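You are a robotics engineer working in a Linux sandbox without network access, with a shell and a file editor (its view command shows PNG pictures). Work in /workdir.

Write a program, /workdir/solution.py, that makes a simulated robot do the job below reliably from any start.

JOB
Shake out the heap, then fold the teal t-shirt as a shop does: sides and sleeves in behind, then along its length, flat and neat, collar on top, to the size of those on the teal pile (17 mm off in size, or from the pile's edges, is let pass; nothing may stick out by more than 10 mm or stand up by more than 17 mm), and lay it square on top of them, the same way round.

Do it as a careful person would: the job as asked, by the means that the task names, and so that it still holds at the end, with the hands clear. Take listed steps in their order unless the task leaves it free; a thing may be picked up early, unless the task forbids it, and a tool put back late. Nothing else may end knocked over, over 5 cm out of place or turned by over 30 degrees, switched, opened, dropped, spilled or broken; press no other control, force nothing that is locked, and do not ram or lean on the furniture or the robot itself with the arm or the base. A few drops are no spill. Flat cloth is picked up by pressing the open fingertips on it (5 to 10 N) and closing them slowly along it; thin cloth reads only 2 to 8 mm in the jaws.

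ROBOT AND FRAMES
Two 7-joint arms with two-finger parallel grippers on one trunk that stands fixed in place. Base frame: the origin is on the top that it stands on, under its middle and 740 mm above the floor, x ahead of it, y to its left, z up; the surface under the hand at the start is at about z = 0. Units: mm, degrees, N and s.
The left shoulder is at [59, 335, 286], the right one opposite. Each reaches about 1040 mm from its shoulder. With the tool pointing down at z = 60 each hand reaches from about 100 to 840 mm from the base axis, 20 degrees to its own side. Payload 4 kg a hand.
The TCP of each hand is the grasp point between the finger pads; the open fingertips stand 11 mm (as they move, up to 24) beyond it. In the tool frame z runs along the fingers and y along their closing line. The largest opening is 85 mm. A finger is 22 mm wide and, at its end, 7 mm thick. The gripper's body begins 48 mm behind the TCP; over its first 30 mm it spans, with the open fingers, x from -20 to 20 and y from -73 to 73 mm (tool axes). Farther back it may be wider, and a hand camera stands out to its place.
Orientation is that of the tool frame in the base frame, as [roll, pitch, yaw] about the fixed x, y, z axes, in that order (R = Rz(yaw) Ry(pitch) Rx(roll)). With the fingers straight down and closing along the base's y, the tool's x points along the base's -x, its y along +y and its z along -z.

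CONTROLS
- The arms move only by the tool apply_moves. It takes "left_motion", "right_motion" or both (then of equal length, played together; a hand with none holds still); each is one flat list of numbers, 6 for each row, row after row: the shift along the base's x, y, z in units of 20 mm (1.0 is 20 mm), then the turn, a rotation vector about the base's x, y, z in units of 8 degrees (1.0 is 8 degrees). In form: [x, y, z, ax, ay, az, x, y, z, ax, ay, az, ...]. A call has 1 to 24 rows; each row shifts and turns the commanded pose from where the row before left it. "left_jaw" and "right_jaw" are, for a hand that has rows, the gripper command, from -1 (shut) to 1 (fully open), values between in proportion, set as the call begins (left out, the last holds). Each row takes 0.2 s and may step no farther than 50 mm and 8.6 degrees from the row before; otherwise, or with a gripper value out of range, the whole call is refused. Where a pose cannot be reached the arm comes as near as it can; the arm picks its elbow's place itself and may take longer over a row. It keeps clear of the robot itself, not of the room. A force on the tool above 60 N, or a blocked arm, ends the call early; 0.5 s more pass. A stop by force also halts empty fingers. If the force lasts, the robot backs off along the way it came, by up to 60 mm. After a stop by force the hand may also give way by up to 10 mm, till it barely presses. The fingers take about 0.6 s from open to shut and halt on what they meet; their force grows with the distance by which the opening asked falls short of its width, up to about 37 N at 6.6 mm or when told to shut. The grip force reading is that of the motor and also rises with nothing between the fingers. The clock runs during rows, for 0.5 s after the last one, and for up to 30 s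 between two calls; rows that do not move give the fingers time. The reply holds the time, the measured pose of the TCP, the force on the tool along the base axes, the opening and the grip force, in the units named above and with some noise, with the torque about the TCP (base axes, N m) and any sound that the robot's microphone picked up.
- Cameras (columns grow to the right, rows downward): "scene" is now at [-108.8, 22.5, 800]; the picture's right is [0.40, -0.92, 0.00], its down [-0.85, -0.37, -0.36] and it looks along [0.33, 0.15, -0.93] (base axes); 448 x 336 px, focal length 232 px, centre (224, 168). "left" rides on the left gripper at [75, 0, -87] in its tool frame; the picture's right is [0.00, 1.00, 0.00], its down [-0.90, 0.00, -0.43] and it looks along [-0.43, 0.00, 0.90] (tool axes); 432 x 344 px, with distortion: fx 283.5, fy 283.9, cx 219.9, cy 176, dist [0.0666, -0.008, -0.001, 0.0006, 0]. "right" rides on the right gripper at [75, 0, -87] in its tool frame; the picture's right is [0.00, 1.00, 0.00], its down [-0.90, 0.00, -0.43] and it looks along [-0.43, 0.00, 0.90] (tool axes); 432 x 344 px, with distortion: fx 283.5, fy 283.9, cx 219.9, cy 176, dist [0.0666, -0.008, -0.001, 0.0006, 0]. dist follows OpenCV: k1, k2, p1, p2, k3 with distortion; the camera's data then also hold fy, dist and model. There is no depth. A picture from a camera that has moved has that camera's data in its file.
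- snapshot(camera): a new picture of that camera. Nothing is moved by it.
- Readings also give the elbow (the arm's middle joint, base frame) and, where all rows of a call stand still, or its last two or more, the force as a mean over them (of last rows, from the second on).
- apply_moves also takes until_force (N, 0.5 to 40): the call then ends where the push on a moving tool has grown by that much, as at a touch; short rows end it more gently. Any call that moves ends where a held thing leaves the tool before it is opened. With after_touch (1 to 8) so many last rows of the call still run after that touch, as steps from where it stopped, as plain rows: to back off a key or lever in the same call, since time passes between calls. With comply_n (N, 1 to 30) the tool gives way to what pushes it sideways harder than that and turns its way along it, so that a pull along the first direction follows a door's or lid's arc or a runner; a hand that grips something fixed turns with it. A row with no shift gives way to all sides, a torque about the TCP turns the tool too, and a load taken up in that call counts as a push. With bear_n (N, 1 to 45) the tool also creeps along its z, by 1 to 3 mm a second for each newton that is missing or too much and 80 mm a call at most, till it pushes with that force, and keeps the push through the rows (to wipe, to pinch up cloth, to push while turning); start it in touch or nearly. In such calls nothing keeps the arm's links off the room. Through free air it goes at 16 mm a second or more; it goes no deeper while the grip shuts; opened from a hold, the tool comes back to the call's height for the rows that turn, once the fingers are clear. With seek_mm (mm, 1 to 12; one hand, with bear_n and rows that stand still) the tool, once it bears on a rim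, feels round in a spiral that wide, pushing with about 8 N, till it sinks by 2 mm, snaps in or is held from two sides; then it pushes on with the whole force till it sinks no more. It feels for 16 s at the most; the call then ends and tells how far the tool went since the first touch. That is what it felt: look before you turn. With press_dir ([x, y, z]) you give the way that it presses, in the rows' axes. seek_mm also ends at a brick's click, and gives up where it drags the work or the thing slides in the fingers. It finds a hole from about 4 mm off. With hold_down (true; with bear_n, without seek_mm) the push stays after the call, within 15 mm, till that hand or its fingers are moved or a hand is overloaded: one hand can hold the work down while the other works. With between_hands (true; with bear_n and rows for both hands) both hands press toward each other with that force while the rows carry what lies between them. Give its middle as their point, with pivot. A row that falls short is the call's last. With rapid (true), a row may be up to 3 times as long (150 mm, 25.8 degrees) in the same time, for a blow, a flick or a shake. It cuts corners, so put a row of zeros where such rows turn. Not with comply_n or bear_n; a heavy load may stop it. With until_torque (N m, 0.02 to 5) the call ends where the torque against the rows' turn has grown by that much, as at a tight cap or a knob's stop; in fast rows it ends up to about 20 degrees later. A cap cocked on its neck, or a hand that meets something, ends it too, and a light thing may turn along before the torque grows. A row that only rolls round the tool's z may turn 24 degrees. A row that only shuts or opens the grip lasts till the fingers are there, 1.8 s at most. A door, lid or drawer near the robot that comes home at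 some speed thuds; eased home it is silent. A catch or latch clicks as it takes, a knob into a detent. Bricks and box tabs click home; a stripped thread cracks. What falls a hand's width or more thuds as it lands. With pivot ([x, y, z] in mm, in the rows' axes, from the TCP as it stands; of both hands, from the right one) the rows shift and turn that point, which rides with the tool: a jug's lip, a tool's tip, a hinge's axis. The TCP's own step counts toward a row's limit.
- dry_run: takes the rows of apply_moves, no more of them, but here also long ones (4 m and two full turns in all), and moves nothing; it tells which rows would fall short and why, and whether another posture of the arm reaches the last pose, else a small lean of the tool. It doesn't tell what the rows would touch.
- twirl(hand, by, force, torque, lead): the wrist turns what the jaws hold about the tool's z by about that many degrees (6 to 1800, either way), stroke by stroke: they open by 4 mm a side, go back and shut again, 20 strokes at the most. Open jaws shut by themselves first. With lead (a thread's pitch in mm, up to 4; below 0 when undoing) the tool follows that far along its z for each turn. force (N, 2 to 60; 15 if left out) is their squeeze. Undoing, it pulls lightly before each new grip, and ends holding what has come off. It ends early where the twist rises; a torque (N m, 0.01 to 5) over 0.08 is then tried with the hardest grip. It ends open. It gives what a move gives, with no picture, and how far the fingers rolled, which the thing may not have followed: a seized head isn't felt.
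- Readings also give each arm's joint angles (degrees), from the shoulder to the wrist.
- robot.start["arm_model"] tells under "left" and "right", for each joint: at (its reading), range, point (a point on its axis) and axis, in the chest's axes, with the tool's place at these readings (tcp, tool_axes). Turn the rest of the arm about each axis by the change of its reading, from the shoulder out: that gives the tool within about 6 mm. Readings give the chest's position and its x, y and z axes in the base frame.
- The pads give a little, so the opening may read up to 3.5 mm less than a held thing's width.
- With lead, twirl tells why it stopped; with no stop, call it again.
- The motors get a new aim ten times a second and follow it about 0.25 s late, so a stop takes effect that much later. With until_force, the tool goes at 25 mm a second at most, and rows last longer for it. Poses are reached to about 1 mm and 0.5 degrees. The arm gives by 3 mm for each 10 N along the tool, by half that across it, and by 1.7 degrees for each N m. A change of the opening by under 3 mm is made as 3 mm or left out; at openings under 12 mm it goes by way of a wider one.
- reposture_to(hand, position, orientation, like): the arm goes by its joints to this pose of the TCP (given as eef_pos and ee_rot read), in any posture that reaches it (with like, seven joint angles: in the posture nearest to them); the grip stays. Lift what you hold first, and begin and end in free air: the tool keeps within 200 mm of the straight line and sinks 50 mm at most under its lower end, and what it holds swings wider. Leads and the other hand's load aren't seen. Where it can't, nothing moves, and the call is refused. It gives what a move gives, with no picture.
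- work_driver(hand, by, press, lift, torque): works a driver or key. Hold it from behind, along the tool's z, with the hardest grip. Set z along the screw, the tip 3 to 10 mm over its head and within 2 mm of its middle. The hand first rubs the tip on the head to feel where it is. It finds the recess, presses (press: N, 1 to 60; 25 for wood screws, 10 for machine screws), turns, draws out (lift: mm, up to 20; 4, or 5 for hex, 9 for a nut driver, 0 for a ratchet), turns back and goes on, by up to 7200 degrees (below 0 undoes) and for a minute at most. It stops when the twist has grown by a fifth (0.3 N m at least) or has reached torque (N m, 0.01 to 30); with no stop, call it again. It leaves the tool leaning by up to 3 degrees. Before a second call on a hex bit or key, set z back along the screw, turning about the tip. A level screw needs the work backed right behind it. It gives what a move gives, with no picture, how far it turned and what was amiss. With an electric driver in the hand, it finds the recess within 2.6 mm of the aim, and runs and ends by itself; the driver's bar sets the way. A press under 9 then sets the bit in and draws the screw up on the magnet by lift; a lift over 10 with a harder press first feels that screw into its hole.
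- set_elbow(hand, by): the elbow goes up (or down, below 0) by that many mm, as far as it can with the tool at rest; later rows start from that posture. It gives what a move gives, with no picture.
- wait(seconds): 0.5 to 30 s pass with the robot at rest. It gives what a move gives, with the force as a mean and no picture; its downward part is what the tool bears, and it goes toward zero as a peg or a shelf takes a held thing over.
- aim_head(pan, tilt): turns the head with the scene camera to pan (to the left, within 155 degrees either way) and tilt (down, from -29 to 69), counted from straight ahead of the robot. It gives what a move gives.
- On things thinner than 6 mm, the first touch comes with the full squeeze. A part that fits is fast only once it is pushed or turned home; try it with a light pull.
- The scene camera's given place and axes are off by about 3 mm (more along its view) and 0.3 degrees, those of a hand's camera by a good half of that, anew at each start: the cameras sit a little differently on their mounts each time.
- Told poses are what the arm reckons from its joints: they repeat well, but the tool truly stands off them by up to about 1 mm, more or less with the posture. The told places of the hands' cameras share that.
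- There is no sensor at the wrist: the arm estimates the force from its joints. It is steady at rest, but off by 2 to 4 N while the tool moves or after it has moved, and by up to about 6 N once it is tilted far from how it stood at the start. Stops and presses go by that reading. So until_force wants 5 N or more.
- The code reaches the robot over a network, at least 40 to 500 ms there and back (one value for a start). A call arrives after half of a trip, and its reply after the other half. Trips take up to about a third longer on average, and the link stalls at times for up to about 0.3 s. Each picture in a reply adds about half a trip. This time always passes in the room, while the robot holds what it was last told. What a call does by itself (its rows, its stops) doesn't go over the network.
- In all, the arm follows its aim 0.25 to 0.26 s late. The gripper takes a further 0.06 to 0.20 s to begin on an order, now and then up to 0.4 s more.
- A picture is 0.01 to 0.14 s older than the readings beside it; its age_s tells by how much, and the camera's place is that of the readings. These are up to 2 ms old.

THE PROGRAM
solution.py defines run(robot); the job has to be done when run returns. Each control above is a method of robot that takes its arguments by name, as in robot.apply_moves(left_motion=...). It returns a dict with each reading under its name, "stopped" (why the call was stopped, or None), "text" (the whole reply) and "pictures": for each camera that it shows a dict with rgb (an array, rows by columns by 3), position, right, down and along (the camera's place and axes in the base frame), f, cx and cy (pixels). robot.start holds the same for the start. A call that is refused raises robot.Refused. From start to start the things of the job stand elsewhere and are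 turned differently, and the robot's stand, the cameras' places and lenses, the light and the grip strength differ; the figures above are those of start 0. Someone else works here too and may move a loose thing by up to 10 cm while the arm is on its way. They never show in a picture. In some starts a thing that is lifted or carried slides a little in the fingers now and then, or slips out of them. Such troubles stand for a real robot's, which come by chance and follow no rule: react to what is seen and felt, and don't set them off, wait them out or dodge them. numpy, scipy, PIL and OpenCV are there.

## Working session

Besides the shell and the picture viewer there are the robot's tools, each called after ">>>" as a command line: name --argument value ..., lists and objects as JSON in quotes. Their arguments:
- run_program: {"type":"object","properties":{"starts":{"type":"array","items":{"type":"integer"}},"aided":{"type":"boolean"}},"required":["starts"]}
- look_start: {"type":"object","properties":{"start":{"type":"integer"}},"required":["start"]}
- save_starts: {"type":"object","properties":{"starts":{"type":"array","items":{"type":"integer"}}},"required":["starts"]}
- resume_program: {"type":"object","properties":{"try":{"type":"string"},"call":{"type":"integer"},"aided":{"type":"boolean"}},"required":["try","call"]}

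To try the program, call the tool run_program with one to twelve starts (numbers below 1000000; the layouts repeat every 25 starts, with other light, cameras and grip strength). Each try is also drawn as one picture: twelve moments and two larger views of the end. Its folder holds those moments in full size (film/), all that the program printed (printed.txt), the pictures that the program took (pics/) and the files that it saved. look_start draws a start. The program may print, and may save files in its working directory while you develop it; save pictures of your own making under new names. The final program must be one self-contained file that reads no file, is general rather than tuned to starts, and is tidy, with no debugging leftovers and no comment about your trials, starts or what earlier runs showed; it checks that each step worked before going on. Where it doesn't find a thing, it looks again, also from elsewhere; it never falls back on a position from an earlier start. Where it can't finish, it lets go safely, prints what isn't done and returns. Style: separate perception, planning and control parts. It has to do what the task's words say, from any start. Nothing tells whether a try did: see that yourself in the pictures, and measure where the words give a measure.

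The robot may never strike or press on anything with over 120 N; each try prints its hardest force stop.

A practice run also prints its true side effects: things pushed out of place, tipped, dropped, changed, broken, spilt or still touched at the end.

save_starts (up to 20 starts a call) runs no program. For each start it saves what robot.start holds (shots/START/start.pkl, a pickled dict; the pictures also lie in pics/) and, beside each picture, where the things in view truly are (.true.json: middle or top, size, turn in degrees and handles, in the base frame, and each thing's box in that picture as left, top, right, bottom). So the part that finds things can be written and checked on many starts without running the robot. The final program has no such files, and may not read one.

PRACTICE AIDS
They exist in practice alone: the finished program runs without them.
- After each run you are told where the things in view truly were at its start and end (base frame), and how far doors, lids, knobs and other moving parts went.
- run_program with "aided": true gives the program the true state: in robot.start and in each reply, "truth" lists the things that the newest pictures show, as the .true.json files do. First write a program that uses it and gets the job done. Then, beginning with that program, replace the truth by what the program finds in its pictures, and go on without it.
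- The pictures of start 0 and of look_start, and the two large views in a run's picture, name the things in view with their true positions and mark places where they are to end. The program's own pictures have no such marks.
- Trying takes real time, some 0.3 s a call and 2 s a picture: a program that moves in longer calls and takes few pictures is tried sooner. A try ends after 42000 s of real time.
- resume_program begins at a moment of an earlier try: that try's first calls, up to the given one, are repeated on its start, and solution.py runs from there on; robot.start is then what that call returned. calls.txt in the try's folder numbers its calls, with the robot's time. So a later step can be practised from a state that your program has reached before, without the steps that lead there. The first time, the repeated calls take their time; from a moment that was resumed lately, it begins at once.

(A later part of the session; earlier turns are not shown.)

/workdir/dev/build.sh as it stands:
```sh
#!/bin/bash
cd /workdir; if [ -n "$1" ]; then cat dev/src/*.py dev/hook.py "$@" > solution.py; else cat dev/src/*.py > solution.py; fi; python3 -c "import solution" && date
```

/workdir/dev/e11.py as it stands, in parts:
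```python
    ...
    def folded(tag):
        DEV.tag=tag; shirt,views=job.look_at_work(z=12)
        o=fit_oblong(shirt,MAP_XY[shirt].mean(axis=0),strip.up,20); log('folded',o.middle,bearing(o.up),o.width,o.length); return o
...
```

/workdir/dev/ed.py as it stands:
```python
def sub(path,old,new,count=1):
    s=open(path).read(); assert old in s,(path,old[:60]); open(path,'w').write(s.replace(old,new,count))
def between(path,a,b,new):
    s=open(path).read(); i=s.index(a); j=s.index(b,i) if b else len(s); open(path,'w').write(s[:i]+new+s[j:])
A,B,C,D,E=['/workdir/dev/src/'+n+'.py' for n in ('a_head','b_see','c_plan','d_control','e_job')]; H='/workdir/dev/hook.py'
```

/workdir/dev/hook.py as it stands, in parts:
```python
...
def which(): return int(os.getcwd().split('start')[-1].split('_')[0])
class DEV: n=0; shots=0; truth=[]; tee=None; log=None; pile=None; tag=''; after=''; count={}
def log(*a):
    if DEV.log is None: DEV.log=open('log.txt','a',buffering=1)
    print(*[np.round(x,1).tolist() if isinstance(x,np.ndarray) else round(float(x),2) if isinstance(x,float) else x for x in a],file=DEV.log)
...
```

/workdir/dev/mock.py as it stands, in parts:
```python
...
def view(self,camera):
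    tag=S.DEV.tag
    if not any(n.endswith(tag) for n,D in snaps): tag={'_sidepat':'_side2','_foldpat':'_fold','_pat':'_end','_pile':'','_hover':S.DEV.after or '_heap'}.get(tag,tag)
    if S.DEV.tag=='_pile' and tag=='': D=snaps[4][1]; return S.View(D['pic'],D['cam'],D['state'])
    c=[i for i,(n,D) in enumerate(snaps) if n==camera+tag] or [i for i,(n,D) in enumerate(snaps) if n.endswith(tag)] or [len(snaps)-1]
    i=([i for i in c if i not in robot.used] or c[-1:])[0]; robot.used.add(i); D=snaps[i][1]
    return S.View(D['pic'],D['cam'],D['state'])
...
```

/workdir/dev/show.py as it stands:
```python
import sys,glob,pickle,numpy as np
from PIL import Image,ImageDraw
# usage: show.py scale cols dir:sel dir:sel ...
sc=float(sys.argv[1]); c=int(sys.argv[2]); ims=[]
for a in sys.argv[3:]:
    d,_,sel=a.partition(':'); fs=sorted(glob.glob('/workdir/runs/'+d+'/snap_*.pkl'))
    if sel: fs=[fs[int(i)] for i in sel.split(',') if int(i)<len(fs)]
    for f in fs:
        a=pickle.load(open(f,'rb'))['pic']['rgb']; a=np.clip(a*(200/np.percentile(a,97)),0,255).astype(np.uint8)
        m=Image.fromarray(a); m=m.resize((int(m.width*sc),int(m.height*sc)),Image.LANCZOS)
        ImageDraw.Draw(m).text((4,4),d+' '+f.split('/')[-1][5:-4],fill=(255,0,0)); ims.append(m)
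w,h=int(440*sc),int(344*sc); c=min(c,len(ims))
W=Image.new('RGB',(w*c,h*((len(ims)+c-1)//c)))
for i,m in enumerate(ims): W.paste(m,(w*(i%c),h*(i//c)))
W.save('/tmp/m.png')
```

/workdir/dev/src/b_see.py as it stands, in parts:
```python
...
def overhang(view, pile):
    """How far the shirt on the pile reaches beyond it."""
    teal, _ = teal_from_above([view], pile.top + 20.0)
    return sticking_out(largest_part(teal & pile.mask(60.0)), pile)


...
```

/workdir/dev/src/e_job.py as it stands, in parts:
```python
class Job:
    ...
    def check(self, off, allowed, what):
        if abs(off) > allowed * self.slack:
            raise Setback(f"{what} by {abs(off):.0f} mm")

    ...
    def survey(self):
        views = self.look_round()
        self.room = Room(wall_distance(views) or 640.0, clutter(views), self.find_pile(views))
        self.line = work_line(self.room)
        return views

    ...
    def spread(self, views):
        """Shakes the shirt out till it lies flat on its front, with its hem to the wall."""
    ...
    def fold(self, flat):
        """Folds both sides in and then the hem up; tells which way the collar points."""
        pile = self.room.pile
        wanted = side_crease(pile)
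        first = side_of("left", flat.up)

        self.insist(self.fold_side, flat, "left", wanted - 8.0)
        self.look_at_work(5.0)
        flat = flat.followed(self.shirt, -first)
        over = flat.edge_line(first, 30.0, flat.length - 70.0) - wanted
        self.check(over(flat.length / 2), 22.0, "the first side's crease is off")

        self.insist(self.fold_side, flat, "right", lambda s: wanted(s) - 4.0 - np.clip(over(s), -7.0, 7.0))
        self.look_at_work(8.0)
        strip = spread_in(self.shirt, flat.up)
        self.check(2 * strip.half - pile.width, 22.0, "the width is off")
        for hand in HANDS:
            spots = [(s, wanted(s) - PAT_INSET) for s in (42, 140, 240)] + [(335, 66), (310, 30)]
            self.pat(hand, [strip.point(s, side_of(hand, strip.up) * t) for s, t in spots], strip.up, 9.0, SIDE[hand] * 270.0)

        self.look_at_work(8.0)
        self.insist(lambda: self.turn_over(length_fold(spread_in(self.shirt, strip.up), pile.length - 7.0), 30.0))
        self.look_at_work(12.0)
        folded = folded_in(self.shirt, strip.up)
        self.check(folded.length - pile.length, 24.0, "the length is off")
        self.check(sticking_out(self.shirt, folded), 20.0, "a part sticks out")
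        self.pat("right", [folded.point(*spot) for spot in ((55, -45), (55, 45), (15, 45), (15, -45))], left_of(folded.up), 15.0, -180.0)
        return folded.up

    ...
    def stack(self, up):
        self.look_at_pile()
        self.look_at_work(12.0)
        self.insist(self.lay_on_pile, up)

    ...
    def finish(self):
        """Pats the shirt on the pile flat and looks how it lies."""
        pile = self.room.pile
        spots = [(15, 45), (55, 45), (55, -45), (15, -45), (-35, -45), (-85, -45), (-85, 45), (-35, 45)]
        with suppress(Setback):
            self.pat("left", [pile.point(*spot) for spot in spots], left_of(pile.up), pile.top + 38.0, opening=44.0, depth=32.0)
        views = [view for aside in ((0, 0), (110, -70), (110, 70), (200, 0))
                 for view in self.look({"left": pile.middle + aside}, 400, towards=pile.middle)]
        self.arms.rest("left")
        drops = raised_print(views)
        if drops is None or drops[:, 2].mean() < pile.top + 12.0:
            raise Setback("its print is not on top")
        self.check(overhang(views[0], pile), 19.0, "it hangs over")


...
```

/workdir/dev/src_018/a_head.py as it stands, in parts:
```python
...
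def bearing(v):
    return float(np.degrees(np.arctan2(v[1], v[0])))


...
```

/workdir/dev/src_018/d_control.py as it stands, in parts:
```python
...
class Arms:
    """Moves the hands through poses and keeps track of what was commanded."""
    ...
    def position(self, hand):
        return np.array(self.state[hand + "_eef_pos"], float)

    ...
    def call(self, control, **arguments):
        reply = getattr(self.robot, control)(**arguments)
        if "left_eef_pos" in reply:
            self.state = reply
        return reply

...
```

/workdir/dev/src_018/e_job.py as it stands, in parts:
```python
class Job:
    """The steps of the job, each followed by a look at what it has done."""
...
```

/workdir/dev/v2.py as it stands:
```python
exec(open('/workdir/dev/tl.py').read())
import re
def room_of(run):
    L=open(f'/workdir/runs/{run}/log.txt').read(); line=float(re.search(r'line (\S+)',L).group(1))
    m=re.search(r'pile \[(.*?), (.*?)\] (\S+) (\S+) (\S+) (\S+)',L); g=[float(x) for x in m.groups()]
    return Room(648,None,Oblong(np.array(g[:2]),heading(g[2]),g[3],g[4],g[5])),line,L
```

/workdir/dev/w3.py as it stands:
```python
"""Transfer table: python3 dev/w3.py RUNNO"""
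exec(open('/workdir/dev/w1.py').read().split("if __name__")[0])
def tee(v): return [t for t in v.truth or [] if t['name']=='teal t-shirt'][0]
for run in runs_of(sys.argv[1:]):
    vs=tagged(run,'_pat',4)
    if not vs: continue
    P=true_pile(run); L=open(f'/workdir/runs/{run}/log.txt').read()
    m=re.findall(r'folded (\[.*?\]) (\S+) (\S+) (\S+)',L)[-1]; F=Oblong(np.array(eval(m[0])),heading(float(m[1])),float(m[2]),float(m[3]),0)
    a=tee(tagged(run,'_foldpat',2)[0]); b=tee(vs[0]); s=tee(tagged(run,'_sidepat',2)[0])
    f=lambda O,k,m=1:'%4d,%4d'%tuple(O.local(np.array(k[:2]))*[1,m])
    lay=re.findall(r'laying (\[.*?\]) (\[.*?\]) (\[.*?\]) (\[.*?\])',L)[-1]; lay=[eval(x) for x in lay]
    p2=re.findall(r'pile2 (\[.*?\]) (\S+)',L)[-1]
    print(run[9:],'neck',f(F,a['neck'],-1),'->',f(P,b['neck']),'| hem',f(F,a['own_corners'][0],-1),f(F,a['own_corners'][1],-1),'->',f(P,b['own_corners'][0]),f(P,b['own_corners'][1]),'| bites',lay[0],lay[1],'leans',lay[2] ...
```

```bash
cd /workdir; python3 - <<'E'
exec(open('dev/ed.py').read())
sub(E,'pile.length - 7.0), 30.0))','pile.length - 11.0), 30.0))')
sub(E,'self.check(folded.length - pile.length, 24.0, "the length is off")','self.check(folded.length + 5.0 - pile.length, 24.0, "the length is off")')
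sub(E,'self.check(overhang(views[0], pile), 19.0, "it hangs over")','self.check(overhang(views[0], pile), 22.0, "it hangs over")')
E
cat > dev/e21.py <<'E'
def main(robot):
    global PAT_INSET,TAPER,DIP,HEM_EASE
    k=[0,1,2,4,5,6,7,9,11,12,13,14].index(which()%25)
    PAT_INSET=[16.,6.][k%2]; TAPER=[.045,.062][(k//2)%2]; DIP=[25.,45.][(k+k//2+k//4)%2]; HEM_EASE=[4.,1.][(k//4+k//8*k)%2]
    log('tune',PAT_INSET,TAPER,DIP,HEM_EASE)
    go=Arms.go
    def split(s,ways,**o):
        if o.get('step')!=25: return go(s,ways,**o)
        p=(s.position('left')+s.position('right'))/2
        s.call('aim_head',pan=float(bearing(p[:2]-[-60,0])),tilt=52.); DEV.tag='_hang'; s.view('scene')
        go(s,{h:w[:4] for h,w in ways.items()},**o); DEV.tag='_mid'; s.view('right'); s.view('left')
        go(s,{h:w[4:] for h,w in ways.items()},**o)
    Arms.go=split
    job=Job(robot)
    try:
        job.stack(job.fold(job.spread(job.survey()))); job.finish(); print('done')
    except Setback as e: print('setback',e)
E
dev/build.sh dev/e21.py; python3 dev/mock.py 018_start26 2>&1 | cut -c1-170 | tail -42; python3 -c "
for k in range(12): print([16,6][k%2],[45,62][(k//2)%2],[25,45][(k+k//2+k//4)%2],[4,1][(k//4+k//8*k)%2],end=' | ')"
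```

```text
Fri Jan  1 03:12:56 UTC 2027
done
cpu 5 sim 191
tune 6.0 0.04 45.0 4.0
onpile [228.8, 574.9] -5.7 180.0 220.0 54.79
pile [228.8, 574.9] -5.7 180.0 220.0 54.79 wall 650.0 line 75.0
pinched [176.1, 260.2, 23.9, 167.6, -23.4, 5.1] [264.3, 93.7, 21.3, -152.4, -0.0, -0.0] [5.0, 5.0]
span 184.43 468.0
flat no 82160.0
hem 289.67 0.57
hem 289.67 0.57
pinched [451.2, 220.6, 23.3, 270.6, 0.0, -0.0] [453.8, -37.1, 23.3, -269.4, -0.0, 0.0] [5.0, 5.0]
span 253.67 305.67
flat [566.0, 75.0] 180.0 417.3 159.0
ridge 19.53
pinched [280.3, 266.3, 24.0, 180.0, -6.0, 0.0] [549.5, 216.0, 24.0, -0.0, 6.0, -0.0] [5.0, 5.0]
check the first side's crease is off -1.57
pinched [549.9, -53.3, 23.0, 1.6, 0.0, 0.0] [263.4, -86.5, 23.0, -178.4, -0.0, -0.0] [5.0, 5.0]
check the width is off 0.01
strip [578.1, 71.6] -179.45 420.6 90.02
pinched [563.6, 127.5, 23.7, 270.6, 0.0, -3.0] [564.7, 15.5, 23.7, -269.4, -0.0, 3.0] [5.0, 5.0]
folded [279.7, 67.4] -179.2 187.0 222.5 20.0
check the length is off 7.5
check a part sticks out 2.47
onpile [229.1, 575.1] -5.9 179.5 220.0 54.79
pile2 [229.1, 575.1] -5.9 179.5 220.0 54.79
folded [279.0, 67.8] -178.3 187.0 223.5 20.0
laying [-81.0, 69.5] [-84.0, -61.2] [155.6, 652.5, 106.8, 264.1, 0.0, 0.0] [147.2, 514.3, 106.8, -95.9, -9.0, 30.0]
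pinched [373.8, 140.2, 20.6, 271.7, 0.0, -0.0] [381.0, 3.9, 23.2, -88.3, -0.6, 21.0] [5.0, 5.0]
felt 32.0
check it hangs over 13.74

16 45 25 4 | 6 45 45 4 | 16 62 45 4 | 6 62 25 4 | 16 45 45 1 | 6 45 25 1 | 16 62 25 1 | 6 62 45 1 | 16 45 25 4 | 6 45 45 1 | 16 62 45 4 | 6 62 25 1 | 
```

```bash
cd /workdir; for s in 38 31 32 25; do python3 dev/mock.py 018_start$s 2>&1 | grep -E "^laying|Trace|Error|setback|pinched \[2[5-9]" | cut -c1-150; done
```

```text
setback it hangs over by 37 mm
pinched [285.9, 263.7, 23.5, 180.6, -3.0, -0.0] [547.8, 213.2, 24.0, 0.6, 6.0, 0.1] [5.0, 5.0]
laying [-83.0, 72.0] [-88.0, -63.5] [20.4, 587.3, 110.2, 289.4, 0.0, 0.0] [84.0, 456.5, 110.2, -70.6, -42.0, 24.0]
pinched [284.2, 279.7, 24.0, 177.4, -6.0, 0.3] [573.0, 217.8, 24.8, -2.6, 12.0, -0.5] [5.0, 5.0]
laying [-84.0, 72.0] [-82.0, -63.5] [33.3, 607.4, 106.9, 286.2, 0.0, 0.0] [88.6, 474.0, 106.9, -73.8, -27.0, 24.0]
pinched [291.4, 24.7, 23.0, 246.8, -0.0, -0.0] [563.1, -31.6, 23.0, -3.2, 0.0, -0.0] [5.0, 5.0]
laying [-83.0, 73.0] [-87.0, -64.5] [175.3, 258.4, 101.1, 262.8, -21.0, -3.0] [136.5, 122.2, 101.1, -97.2, 3.0, 3.0]
pinched [275.6, 101.9, 23.0, 180.0, -0.0, 0.0] [550.0, 64.0, 23.0, -0.0, 0.0, -0.0] [5.0, 5.0]
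laying [-84.0, 72.5] [-86.0, -64.0] [173.0, 336.3, 99.8, 288.1, -21.0, -15.0] [196.3, 197.3, 99.8, -71.9, 0.0, 3.0]
```

>>> run_program --starts '[50,51,52,54,55,56,57,59,61,62,63,64]' --aided true

```text
start 50: the program ran to its end; ended at 430 s after 201 calls; force stops 0; side effects: none; picture: runs/021_start50/film.png
truly, at the start (base frame, mm): teal t-shirt middle [160.0, 76.0, 32.0], its own corners (two of the hem, then the upper outer ends) [[89.0, 40.0, 1.0], [152.0, 76.0, 1.0], [245.0, 5.0, 1.0], [79.0, 124.0, 1.0]], the middle of its top edge [246.0, 88.0, 5.0], 21% lying open; folded teal t-shirt middle [261.0, 286.0, 52.0], turned -73.0 degrees; folded teal t-shirt middle [273.0, 288.0, 31.0], turned -72.0 degrees; folded teal t-shirt middle [265.0, 293.0, 10.0], turned -75.0 degrees
truly, at the end (base frame, mm): teal t-shirt middle [257.0, 286.0, 74.0], its own corners (two of the hem, then the upper outer ends) [[331.0, 350.0, 70.0], [359.0, 281.0, 70.0], [310.0, 232.0, 72.0], [253.0, 330.0, 75.0]], the middle of its top edge [368.0, 324.0, 63.0], 28% lying open; yellow duster middle [440.0, -420.0, 20.0], its own corners [[502.0, -412.0, 1.0], [578.0, -475.0, 17.0], [341.0, -525.0, 2.0], [389.0, -329.0, 1.0]], 27% lying open; folded teal t-shirt middle [261.0, 286.0, 52.0], turned -73.0 degrees; folded teal t-shirt middle [273.0, 288.0, 31.0], turned -72.0 degrees; folded teal t-shirt middle [265.0, 293.0, 10.0], turned -75.0 degrees
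done

start 51: the program ran to its end; ended at 432 s after 196 calls; force stops 0; side effects: none; picture: runs/021_start51/film.png
truly, at the start (base frame, mm): teal t-shirt middle [221.0, 181.0, 32.0], its own corners (two of the hem, then the upper outer ends) [[142.0, 186.0, 1.0], [215.0, 185.0, 1.0], [258.0, 77.0, 1.0], [176.0, 264.0, 1.0]], the middle of its top edge [302.0, 148.0, 5.0], 21% lying open; folded teal t-shirt middle [231.0, 576.0, 52.0], turned -97.0 degrees; folded teal t-shirt middle [241.0, 568.0, 31.0], turned -96.0 degrees; folded teal t-shirt middle [235.0, 573.0, 10.0], turned -98.0 degrees; yellow duster middle [440.0, -220.0, 20.0], its own corners [[502.0, -212.0, 1.0], [578.0, -275.0, 17.0], [341.0, -325.0, 2.0], [389.0, -129.0, 1.0]], 27% lying open
truly, at the end (base frame, mm): teal t-shirt middle [223.0, 589.0, 74.0], its own corners (two of the hem, then the upper outer ends) [[319.0, 627.0, 70.0], [312.0, 550.0, 75.0], [238.0, 561.0, 75.0], [216.0, 613.0, 71.0]], the middle of its top edge [340.0, 585.0, 64.0], 27% lying open; folded teal t-shirt middle [231.0, 576.0, 52.0], turned -97.0 degrees; leaflet middle [537.0, -620.0, 133.0], turned -90.0 degrees; folded teal t-shirt middle [241.0, 568.0, 31.0], turned -96.0 degrees; wooden caddy middle [228.0, -675.0, 35.0], turned -90.0 degrees; sanding block middle [107.0, -475.0, 18.0], turned -90.0 degrees
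done

start 52: the program ran to its end; ended at 492 s after 206 calls; force stops 0; side effects: none; picture: runs/021_start52/film.png
truly, at the start (base frame, mm): teal t-shirt middle [233.0, 34.0, 32.0], its own corners (two of the hem, then the upper outer ends) [[155.0, 20.0, 1.0], [226.0, 36.0, 1.0], [293.0, -59.0, 1.0], [170.0, 104.0, 1.0]], the middle of its top edge [319.0, 20.0, 5.0], 21% lying open; folded teal t-shirt middle [278.0, 344.0, 52.0], turned -95.0 degrees; folded teal t-shirt middle [288.0, 338.0, 31.0], turned -94.0 degrees; folded teal t-shirt middle [282.0, 342.0, 10.0], turned -97.0 degrees; yellow duster middle [440.0, -420.0, 20.0], its own corners [[502.0, -412.0, 1.0], [578.0, -475.0, 17.0], [341.0, -524.0, 2.0], [389.0, -329.0, 1.0]], 27% lying open
truly, at the end (base frame, mm): teal t-shirt middle [266.0, 342.0, 74.0], its own corners (two of the hem, then the upper outer ends) [[345.0, 382.0, 73.0], [363.0, 298.0, 67.0], [291.0, 271.0, 71.0], [307.0, 376.0, 72.0]], the middle of its top edge [381.0, 330.0, 64.0], 26% lying open; folded teal t-shirt middle [278.0, 344.0, 52.0], turned -95.0 degrees; yellow duster middle [440.0, -420.0, 20.0], its own corners [[502.0, -412.0, 1.0], [578.0, -475.0, 17.0], [341.0, -524.0, 2.0], [389.0, -329.0, 1.0]], 27% lying open; folded teal t-shirt middle [288.0, 338.0, 31.0], turned -94.0 degrees; folded teal t-shirt middle [282.0, 342.0, 10.0], turned -97.0 degrees
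done

start 54: the program ran to its end; ended at 253 s after 114 calls; force stops 0; side effects: none; picture: runs/021_start54/film.png
truly, at the start (base frame, mm): teal t-shirt middle [151.0, 168.0, 32.0], its own corners (two of the hem, then the upper outer ends) [[74.0, 147.0, 1.0], [144.0, 170.0, 1.0], [219.0, 81.0, 1.0], [82.0, 232.0, 1.0]], the middle of its top edge [238.0, 162.0, 5.0], 21% lying open; folded teal t-shirt middle [293.0, 353.0, 52.0], turned -99.0 degrees; folded teal t-shirt middle [303.0, 344.0, 31.0], turned -98.0 degrees; folded teal t-shirt middle [297.0, 349.0, 10.0], turned -101.0 degrees
truly, at the end (base frame, mm): teal t-shirt middle [360.0, -10.0, 9.0], its own corners (two of the hem, then the upper outer ends) [[582.0, 1.0, 18.0], [572.0, -27.0, 19.0], [262.0, -56.0, 19.0], [259.0, 20.0, 11.0]], the middle of its top edge [166.0, -9.0, 2.0], 47% lying open; folded teal t-shirt middle [293.0, 353.0, 52.0], turned -99.0 degrees; folded teal t-shirt middle [303.0, 344.0, 31.0], turned -98.0 degrees; yellow duster middle [440.0, -320.0, 20.0], its own corners [[502.0, -312.0, 1.0], [578.0, -375.0, 17.0], [341.0, -425.0, 2.0], [393.0, -233.0, 1.0]], 26% lying open; folded teal t-shirt middle [297.0, 349.0, 10.0], turned -101.0 degrees
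setback the width is off by 24 mm

start 55: the program ran to its end; ended at 509 s after 203 calls; force stops 0; side effects: none; picture: runs/021_start55/film.png
truly, at the start (base frame, mm): teal t-shirt middle [219.0, 62.0, 32.0], its own corners (two of the hem, then the upper outer ends) [[140.0, 71.0, 1.0], [213.0, 66.0, 1.0], [250.0, -44.0, 1.0], [178.0, 147.0, 1.0]], the middle of its top edge [297.0, 24.0, 5.0], 21% lying open; folded teal t-shirt middle [255.0, 320.0, 52.0], turned -85.0 degrees; folded teal t-shirt middle [268.0, 323.0, 31.0], turned -84.0 degrees; folded teal t-shirt middle [261.0, 326.0, 10.0], turned -87.0 degrees
truly, at the end (base frame, mm): teal t-shirt middle [244.0, 313.0, 74.0], its own corners (two of the hem, then the upper outer ends) [[334.0, 366.0, 69.0], [330.0, 273.0, 64.0], [277.0, 248.0, 78.0], [263.0, 348.0, 71.0]], the middle of its top edge [363.0, 310.0, 64.0], 29% lying open; yellow duster middle [440.0, -420.0, 20.0], its own corners [[502.0, -412.0, 1.0], [578.0, -475.0, 17.0], [341.0, -525.0, 2.0], [389.0, -329.0, 1.0]], 27% lying open; folded teal t-shirt middle [255.0, 320.0, 52.0], turned -85.0 degrees; folded teal t-shirt middle [268.0, 323.0, 31.0], turned -84.0 degrees; folded teal t-shirt middle [261.0, 326.0, 10.0], turned -87.0 degrees
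done

start 56: the program ran to its end; ended at 449 s after 200 calls; force stops 0; side effects: none; picture: runs/021_start56/film.png
truly, at the start (base frame, mm): teal t-shirt middle [243.0, 221.0, 32.0], its own corners (two of the hem, then the upper outer ends) [[169.0, 193.0, 1.0], [236.0, 222.0, 1.0], [319.0, 141.0, 1.0], [168.0, 278.0, 1.0]], the middle of its top edge [330.0, 224.0, 5.0], 21% lying open; yellow duster middle [440.0, -220.0, 20.0], its own corners [[502.0, -212.0, 1.0], [578.0, -275.0, 17.0], [341.0, -324.0, 2.0], [389.0, -129.0, 1.0]], 27% lying open; folded teal t-shirt middle [135.0, 564.0, 52.0], turned -75.0 degrees; folded teal t-shirt middle [147.0, 567.0, 31.0], turned -73.0 degrees; folded teal t-shirt middle [139.0, 572.0, 10.0], turned -76.0 degrees
truly, at the end (base frame, mm): teal t-shirt middle [121.0, 558.0, 74.0], its own corners (two of the hem, then the upper outer ends) [[206.0, 655.0, 69.0], [221.0, 550.0, 67.0], [151.0, 522.0, 78.0], [103.0, 600.0, 71.0]], the middle of its top edge [227.0, 602.0, 64.0], 27% lying open; leaflet middle [538.0, -620.0, 133.0], turned -90.0 degrees; folded teal t-shirt middle [135.0, 564.0, 52.0], turned -75.0 degrees; folded teal t-shirt middle [147.0, 567.0, 31.0], turned -73.0 degrees; wooden caddy middle [228.0, -675.0, 35.0], turned -90.0 degrees; folded teal t-shirt middle [139.0, 572.0, 10.0], turned -76.0 degrees; sanding block middle [107.0, -475.0, 18.0], turned -90.0 degrees
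done

start 57: the program ran to its end; ended at 463 s after 201 calls; force stops 0; side effects: none; picture: runs/021_start57/film.png
truly, at the start (base frame, mm): teal t-shirt middle [219.0, -14.0, 32.0], its own corners (two of the hem, then the upper outer ends) [[148.0, -50.0, 1.0], [211.0, -14.0, 1.0], [304.0, -85.0, 1.0], [138.0, 34.0, 1.0]], the middle of its top edge [305.0, -2.0, 5.0], 20% lying open; yellow duster middle [440.0, -520.0, 20.0], its own corners [[502.0, -512.0, 1.0], [578.0, -575.0, 17.0], [341.0, -624.0, 2.0], [389.0, -429.0, 1.0]], 27% lying open; folded teal t-shirt middle [237.0, 169.0, 52.0], turned -101.0 degrees; folded teal t-shirt middle [246.0, 158.0, 31.0], turned -100.0 degrees; folded teal t-shirt middle [241.0, 166.0, 10.0], turned -103.0 degrees
truly, at the end (base frame, mm): teal t-shirt middle [230.0, 165.0, 74.0], its own corners (two of the hem, then the upper outer ends) [[320.0, 162.0, 70.0], [300.0, 85.0, 71.0], [253.0, 148.0, 67.0], [240.0, 191.0, 78.0]], the middle of its top edge [346.0, 146.0, 64.0], 29% lying open; yellow duster middle [440.0, -520.0, 20.0], its own corners [[502.0, -512.0, 1.0], [578.0, -575.0, 17.0], [341.0, -624.0, 2.0], [389.0, -429.0, 1.0]], 27% lying open
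setback it hangs over by 23 mm

start 59: the program ran to its end; ended at 456 s after 197 calls; force stops 0; side effects: none; picture: runs/021_start59/film.png
truly, at the start (base frame, mm): teal t-shirt middle [259.0, 223.0, 32.0], its own corners (two of the hem, then the upper outer ends) [[181.0, 241.0, 1.0], [253.0, 228.0, 1.0], [278.0, 114.0, 1.0], [228.0, 312.0, 1.0]], the middle of its top edge [333.0, 177.0, 5.0], 20% lying open; folded teal t-shirt middle [241.0, 493.0, 52.0], turned -102.0 degrees; folded teal t-shirt middle [250.0, 483.0, 31.0], turned -101.0 degrees; folded teal t-shirt middle [245.0, 491.0, 10.0], turned -104.0 degrees; yellow duster middle [440.0, -220.0, 20.0], its own corners [[502.0, -212.0, 1.0], [578.0, -275.0, 17.0], [341.0, -325.0, 2.0], [389.0, -129.0, 1.0]], 27% lying open
truly, at the end (base frame, mm): teal t-shirt middle [231.0, 501.0, 74.0], its own corners (two of the hem, then the upper outer ends) [[334.0, 502.0, 70.0], [313.0, 440.0, 69.0], [224.0, 470.0, 79.0], [239.0, 523.0, 72.0]], the middle of its top edge [343.0, 475.0, 65.0], 28% lying open; folded teal t-shirt middle [241.0, 493.0, 52.0], turned -102.0 degrees; folded teal t-shirt middle [250.0, 483.0, 31.0], turned -101.0 degrees; leaflet middle [537.0, -620.0, 133.0], turned -90.0 degrees; folded teal t-shirt middle [245.0, 491.0, 10.0], turned -104.0 degrees; wooden caddy middle [228.0, -675.0, 35.0], turned -90.0 degrees; sanding block middle [107.0, -475.0, 18.0], turned -90.0 degrees
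done

start 61: the program ran to its end; ended at 501 s after 228 calls; force stops 0; side effects: none; picture: runs/021_start61/film.png
truly, at the start (base frame, mm): teal t-shirt middle [245.0, 50.0, 32.0], its own corners (two of the hem, then the upper outer ends) [[167.0, 41.0, 1.0], [239.0, 53.0, 1.0], [300.0, -45.0, 1.0], [186.0, 124.0, 1.0]], the middle of its top edge [331.0, 32.0, 5.0], 20% lying open; folded teal t-shirt middle [286.0, 342.0, 52.0], turned -112.0 degrees; folded teal t-shirt middle [293.0, 336.0, 31.0], turned -110.0 degrees; folded teal t-shirt middle [289.0, 346.0, 10.0], turned -113.0 degrees; yellow duster middle [440.0, -420.0, 20.0], its own corners [[502.0, -412.0, 1.0], [578.0, -475.0, 17.0], [341.0, -525.0, 2.0], [389.0, -329.0, 1.0]], 27% lying open
truly, at the end (base frame, mm): teal t-shirt middle [275.0, 337.0, 75.0], its own corners (two of the hem, then the upper outer ends) [[355.0, 332.0, 70.0], [333.0, 269.0, 69.0], [272.0, 286.0, 76.0], [313.0, 369.0, 72.0]], the middle of its top edge [393.0, 300.0, 63.0], 29% lying open; folded teal t-shirt middle [286.0, 342.0, 52.0], turned -112.0 degrees; yellow duster middle [440.0, -420.0, 20.0], its own corners [[502.0, -412.0, 1.0], [578.0, -475.0, 17.0], [341.0, -525.0, 2.0], [389.0, -329.0, 1.0]], 27% lying open; folded teal t-shirt middle [293.0, 336.0, 31.0], turned -110.0 degrees; folded teal t-shirt middle [289.0, 346.0, 10.0], turned -113.0 degrees
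setback it hangs over by 23 mm

start 62: the program ran to its end; ended at 231 s after 116 calls; force stops 0; side effects: none; picture: runs/021_start62/film.png
truly, at the start (base frame, mm): teal t-shirt middle [154.0, 80.0, 32.0], its own corners (two of the hem, then the upper outer ends) [[74.0, 81.0, 1.0], [147.0, 84.0, 1.0], [196.0, -22.0, 1.0], [104.0, 161.0, 1.0]], the middle of its top edge [236.0, 51.0, 5.0], 21% lying open; folded teal t-shirt middle [291.0, 313.0, 52.0], turned -103.0 degrees; folded teal t-shirt middle [300.0, 302.0, 31.0], turned -102.0 degrees; folded teal t-shirt middle [295.0, 311.0, 10.0], turned -104.0 degrees; yellow duster middle [440.0, -420.0, 20.0], its own corners [[502.0, -412.0, 1.0], [578.0, -475.0, 17.0], [341.0, -524.0, 2.0], [389.0, -329.0, 1.0]], 27% lying open
truly, at the end (base frame, mm): teal t-shirt middle [154.0, 80.0, 32.0], its own corners (two of the hem, then the upper outer ends) [[74.0, 81.0, 1.0], [147.0, 84.0, 1.0], [196.0, -22.0, 1.0], [104.0, 161.0, 1.0]], the middle of its top edge [236.0, 51.0, 5.0], 21% lying open; yellow duster middle [440.0, -420.0, 20.0], its own corners [[502.0, -412.0, 1.0], [578.0, -475.0, 17.0], [341.0, -524.0, 2.0], [389.0, -329.0, 1.0]], 27% lying open; leaflet middle [538.0, -820.0, 133.0], turned -90.0 degrees; sanding block middle [107.0, -675.0, 18.0], turned -90.0 degrees; wooden caddy middle [228.0, -875.0, 35.0], turned -90.0 degrees; mini roller sleeve middle [17.0, -721.0, 30.0], turned -180.0 degrees; stencil brush middle [17.0, -779.0, 41.0], turned -180.0 degrees
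setback a pinch came up empty

start 63: the program ran to its end; ended at 314 s after 135 calls; force stops 0; side effects: kids tee is still touched; picture: runs/021_start63/film.png
truly, at the start (base frame, mm): teal t-shirt middle [246.0, 279.0, 32.0], its own corners (two of the hem, then the upper outer ends) [[170.0, 302.0, 1.0], [241.0, 284.0, 1.0], [258.0, 169.0, 1.0], [222.0, 370.0, 1.0]], the middle of its top edge [317.0, 227.0, 5.0], 21% lying open; folded teal t-shirt middle [125.0, 548.0, 52.0], turned -71.0 degrees; yellow duster middle [440.0, -220.0, 20.0], its own corners [[502.0, -212.0, 1.0], [578.0, -275.0, 17.0], [341.0, -325.0, 2.0], [389.0, -129.0, 1.0]], 27% lying open; folded teal t-shirt middle [128.0, 554.0, 10.0], turned -73.0 degrees
truly, at the end (base frame, mm): teal t-shirt middle [375.0, 75.0, 14.0], its own corners (two of the hem, then the upper outer ends) [[558.0, 97.0, 78.0], [554.0, 86.0, 93.0], [290.0, 32.0, 19.0], [283.0, 105.0, 21.0]], the middle of its top edge [184.0, 72.0, 2.0], 45% lying open; yellow duster middle [440.0, -220.0, 20.0], its own corners [[502.0, -212.0, 1.0], [578.0, -275.0, 17.0], [341.0, -325.0, 2.0], [392.0, -130.0, 1.0]], 27% lying open
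setback stopped in row 4 (left hand): the held thing left the tool; the commanded pose is now the measured one

start 64: the program ran to its end; ended at 440 s after 200 calls; force stops 0; side effects: none; picture: runs/021_start64/film.png
truly, at the start (base frame, mm): teal t-shirt middle [254.0, 244.0, 32.0], its own corners (two of the hem, then the upper outer ends) [[179.0, 272.0, 1.0], [249.0, 250.0, 1.0], [259.0, 134.0, 1.0], [235.0, 337.0, 1.0]], the middle of its top edge [321.0, 189.0, 5.0], 21% lying open; folded teal t-shirt middle [230.0, 592.0, 52.0], turned -59.0 degrees; folded teal t-shirt middle [239.0, 591.0, 31.0], turned -58.0 degrees; yellow duster middle [440.0, -170.0, 20.0], its own corners [[502.0, -162.0, 1.0], [578.0, -225.0, 17.0], [341.0, -275.0, 2.0], [389.0, -79.0, 1.0]], 27% lying open
truly, at the end (base frame, mm): teal t-shirt middle [219.0, 597.0, 74.0], its own corners (two of the hem, then the upper outer ends) [[254.0, 691.0, 69.0], [314.0, 608.0, 70.0], [279.0, 555.0, 74.0], [228.0, 636.0, 70.0]], the middle of its top edge [322.0, 661.0, 63.0], 29% lying open; folded teal t-shirt middle [230.0, 592.0, 52.0], turned -59.0 degrees; leaflet middle [537.0, -570.0, 133.0], turned -90.0 degrees; folded teal t-shirt middle [239.0, 591.0, 31.0], turned -58.0 degrees; wooden caddy middle [228.0, -625.0, 35.0], turned -90.0 degrees; sanding block middle [107.0, -425.0, 18.0], turned -90.0 degrees
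done
```

```bash
cd /workdir; for s in 50 51 52 54 55 56 57 59 61 62 63 64; do echo -n "$s: "; grep -E "^(tune|span|flat \[|ridge|strip|check the [fw]|MOVED|SETBACK in (pinch|check|go|turn))" runs/021_start$s/log.txt | sed -E 's/\[[^]]*\] \S+ //; s/check the (first side.s crease|width) is off/c/; s/\.[0-9]+//g' | cut -c1-40 | tr '\n' '|'; echo; done; python3 dev/w3.py 021 | cut -c1-92; python3 dev/w1.py 021 | cut -c1-200
```

```text
50: tune 16 0 25 4|span 185 387|span 256 288|flat 425 159|ridge 21|c -0|c -8|strip 429 87|
51: tune 6 0 45 4|span 181 371|span 263 293|flat 423 158|ridge 22|c 2|c -9|strip 430 86|
52: tune 16 0 45 4|span 184 367|span 260 304|flat 417 158|ridge 21|c -10|c -16|strip 425 83|
54: tune 6 0 25 4|span 175 373|span 268 301|flat 413 159|ridge 18|c -2|c -23|SETBACK in check : the width is off by 2|
55: tune 16 0 45 1|span 186 376|span 244 282|flat 417 158|ridge 16|c -3|c -15|strip 429 82|
56: tune 6 0 25 1|span 183 382|span 256 293|flat 423 160|ridge 17|c 1|c -9|strip 435 86|
57: tune 16 0 25 1|span 182 352|span 250 283|flat 424 156|ridge 19|c -8|c -17|strip 430 82|SETBACK in check : it hangs over by 23 m|
59: tune 6 0 45 1|span 184 371|span 268 313|flat 428 157|ridge 45|c -2|c -6|strip 430 86|
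61: tune 16 0 25 4|span 182 363|span 240 262|flat 406 158|ridge 83|span 264 286|flat 401 159|c -6|c -11|strip 407 85|SETBACK in check : it hangs over by 23 m|
62: tune 6 0 45 1|MOVED|SETBACK in pinch : the shirt has been mo|SETBACK in pinch : a pinch came up empty|SETBACK in pinch : a pinch came up empty|
63: tune 16 0 45 4|span 185 373|span 255 287|flat 417 157|ridge 20|c -3|c -15|strip 431 81|
64: tune 6 0 25 1|span 181 365|span 254 286|flat 427 153|ridge 38|c -2|c -3|strip 430 88|
50 neck  100,  -6 ->  113,   5 | hem   94,  13   86, -17 ->   85,  40   92, -33 | bites [-74
51 neck   98,   1 ->  107,  22 | hem   98,  29   92,  -7 ->   81,  61   83, -15 | bites [-80
52 neck   94,   2 ->  103,  -4 | hem   71,  47   98,  -1 ->   63,  43   88, -38 | bites [-76
55 neck  103,  -8 ->  106, -19 | hem   93,   6   87, -44 ->   82,  38   70, -53 | bites [-73
56 neck   90,   6 ->   98,  12 | hem  109,  35   95, -18 ->   92,  69   79, -35 | bites [-79
57 neck  102,   8 ->  111,  -1 | hem   90,  -6   94, -43 ->   82,   8   77, -70 | bites [-73
59 neck   97,   4 ->  103,   3 | hem   97,  -2   98, -29 ->   89,  28   81, -36 | bites [-74
61 neck  100,   8 ->  114,   1 | hem   85,  11   78, -27 ->   67,  16   70, -50 | bites [-76
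64 neck  101,   9 ->  114,  11 | hem   83,  29   94, -10 ->   71,  72   80, -29 | bites [-83
50 z91 c -3,1 n 113,5 box -103,-81 106,-84 101,90 -100,90 hem 85,40 92,-33 | fold 181.0 213.0 w [7.5, 8.3] felt 24.0 over 8.57
51 z94 c -9,11 n 107,22 box 107,-66 91,107 -115,81 -101,-78 hem 81,61 83,-15 | fold 187.0 213.0 w [8.6, 8.6] felt 24.0 over 18.39
52 z91 c -11,-3 n 103,-4 box 97,-85 96,84 -111,73 -106,-79 hem 63,43 88,-38 | fold 177.0 212.0 w [7.6, 7.9] felt 24.0 over 6.2
021_start54 no end
55 z93 c -11,-6 n 106,-19 box -114,-83 92,-104 102,66 -110,79 hem 82,38 70,-53 | fold 177.0 216.0 w [8.7, 7.6] felt 24.0 over 12.92
56 z92 c -15,-2 n 98,12 box -109,-88 96,-84 80,94 -117,74 hem 92,69 79,-35 | fold 179.0 217.0 w [7.7, 6.5] felt 28.0 over 8.38
57 z91 c -6,-5 n 111,-1 box 92,-109 108,76 -104,82 -114,-78 hem 82,8 77,-70 | fold 186.0 212.0 w [7.6, 6.4] felt 24.0 over 23.29
59 z94 c -11,5 n 103,3 box 87,-83 96,95 -104,90 -112,-79 hem 89,28 81,-36 | fold 188.0 209.5 w [6.6, 9.0] felt 28.0 over 7.43
61 z96 c -8,-8 n 114,1 box 100,-108 104,88 -112,69 -106,-83 hem 67,16 70,-50 | fold 179.0 208.0 w [7.2, 6.8] felt 24.0 over 23.01
021_start62 no end
021_start63 no end
64 z90 c -6,9 n 114,11 box -100,-79 104,-76 102,99 -112,89 hem 71,72 80,-29 | fold 185.0 217.5 w [7.1, 8.7] felt 24.0 over 12.27
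```

View /tmp/m.png

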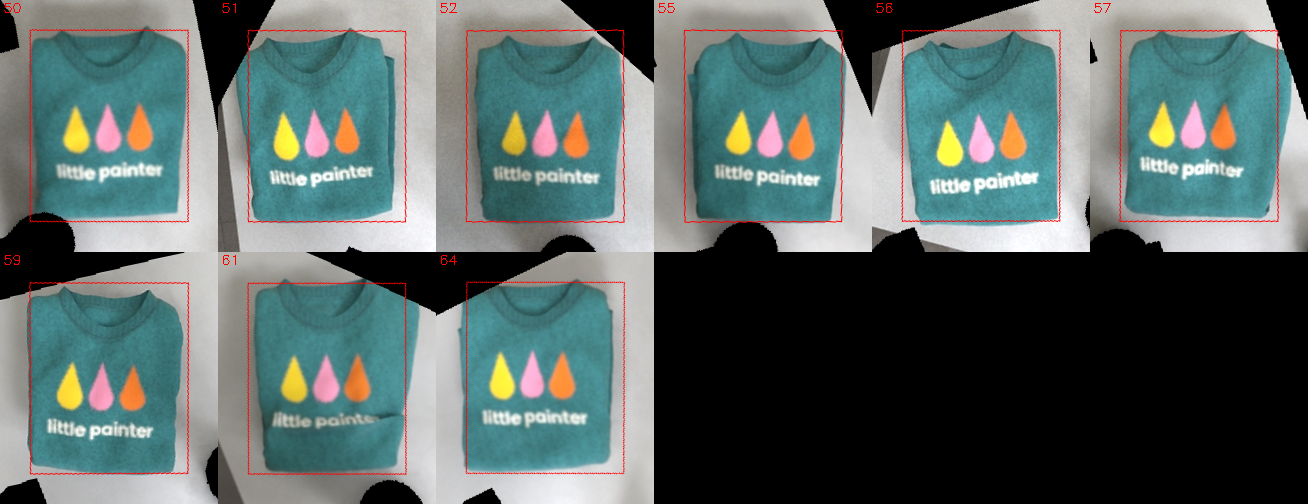

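```bash
cd /workdir; grep -v "reposture\|snap" runs/021_start62/log.txt | awk '/MOVED/{f=1} f' | cut -c1-140 | sed -E 's/ q\[[^]]*\]//g' | sed -n '1,2p;10,24p'; grep "^pile" runs/021_start62/log.txt runs/018_start37/log.txt; echo; tail -9 runs/021_start63/log.txt | cut -c1-170| sed -E 's/ q\[[^]]*\]//g'; ls runs/021_start62/snap* | sed 's/.*snap_//' | tr '\n' ' ' | cut -c1-420; python3 dev/show.py 0.8 4 021_start62:4,6,7,8,9,10,11,12
```

```text
MOVED
SETBACK in pinch : the shirt has been moved
[59] t=115.4 r=15 L[339, 520, 380] F[-2, -2, -1] w85.2 | R[195, -385, 349] F[2, 2, 0] w85.2
[62] t=126.1 r=27 L[-6, -168, 273] F[0, -2, -2] w46.4 | R[376, -613, 271] F[0, 1, 0] w46.4
[65] t=136.6 r=4 L[-6, -169, 162] F[-3, -1, 0] w46.4 | R[375, -613, 162] F[0, -1, 0] w46.4
[66] t=137.9 r=5 L[-6, -168, 30] F[-1, -1, -2] w46.4 | R[375, -613, 30] F[0, 0, 0] w46.4
[67] t=138.7 r=3 L[-6, -168, 23] F[-1, -1, -1] w46.4 | R[375, -613, 22] F[1, 0, -1] w46.4
[68] t=139.4 r=3 L[-6, -168, 22] F[-1, 0, 4] w46.4 | R[375, -613, 21] F[0, 0, 4] w46.4
[69] t=141.2 r=10 L[-8, -169, 25] F[-1, 2, 8] w0.0 | R[376, -613, 24] F[1, 2, 7] w0.0
[70] t=143.1 r=10 L[-6, -169, 21] F[0, -1, 0] w56.4 | R[375, -613, 20] F[0, 2, 0] w56.4
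[71] t=144.1 r=5 L[-6, -169, 32] F[0, 0, -2] w56.4 | R[375, -613, 31] F[1, 1, -1] w56.4
[72] t=144.8 r=3 L[-6, -168, 22] F[1, -1, 0] w56.4 | R[375, -613, 22] F[1, 1, 0] w56.4
[73] t=145.6 r=4 L[-6, -168, 20] F[1, -2, 0] w56.4 | R[375, -613, 20] F[1, 1, 1] w56.4
[74] t=151.7 r=31 L[-8, -169, 24] F[0, 0, 8] w0.0 | R[376, -613, 24] F[2, 2, 8] w0.0
[75] t=153.5 r=9 L[-6, -169, 21] F[-1, -2, 1] w56.4 | R[375, -613, 21] F[1, 0, 0] w56.8
[76] t=155.0 r=7 L[-6, -169, 22] F[-1, -1, 2] w46.4 | R[375, -613, 22] F[2, -1, 1] w45.6
[77] t=156.6 r=7 L[-5, -167, 170] F[-1, -2, -3] w46.4 | R[376, -613, 170] F[0, 0, -2] w45.6
runs/021_start62/log.txt:pile [290.8, 313.0] -12.2 179.0 220.0 54.95 wall 652.0 line -20.0
runs/018_start37/log.txt:pile [288.2, 313.9] -11.5 180.0 221.0 55.68 wall 640.0 line -20.0

[128] t=300.2 r=8 L[578, 132, 225] F[0, -4, 0] w30.3 | R[581, 38, 223] F[0, 0, -1] w30.3 reposture_to
   [129] snap29 left _hover [[575, 98, 32], [585, 71, 25], [279, 34, 19], [272, 106, 21], [173, 74, 2]] top 34.0 open 0.48
   [130] snap30 right _hover [[575, 98, 32], [585, 71, 25], [279, 34, 19], [272, 106, 21], [173, 74, 2]] top 34.0 open 0.48
[131] t=303.0 r=9 L[577, 132, 115] F[1, -2, -1] w30.3 | R[582, 36, 114] F[-1, -1, 0] w30.3
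[132] t=304.5 r=14 L[578, 131, 34] F[2, -2, -1] w30.3 | R[582, 37, 32] F[-1, -1, 0] w30.3
[133] t=306.1 r=45 L[578, 131, 30] F[1, 0, 10] w30.3 | R[583, 38, 28] F[0, 0, 6] w30.3
[134] t=312.4 r=220 L[578, 131, 31] F[0, -4, 10] w4.1 | R[584, 38, 29] F[-1, 0, 5] w4.4
pinched [577.3, 131.4, 25.0, 272.5, 0.5, -12.0] [581.4, 37.4, 23.2, -267.5, -0.0, 0.0] [4.1, 4.4]
[135] t=314.2 r=45 L[551, 130, 100] F[0, -2, 1] w0.0 | R[556, 35, 99] F[0, 0, -1] w4.4   ! ['stopped in row 4 (left hand): the held t
000_left.pkl 001_right.pkl 002_left.pkl 003_right.pkl 004_left.pkl 005_left.pkl 006_right_heap.pkl 007_right_heap.pkl 008_right_heap.pkl 009_right_heap.pkl 010_left_hover.pkl 011_right_hover.pkl 012_left_heap.pkl 013_right_heap.pkl 014_left_heap.pkl 015_right_heap.pkl 016_right_heap.pkl 017_right_heap.pkl 018_right_heap.pkl 019_right_heap.pkl 020_left_heap.pkl 021_right_heap.pkl 022_left_heap.pkl 023_right_heap.pkl 0
```

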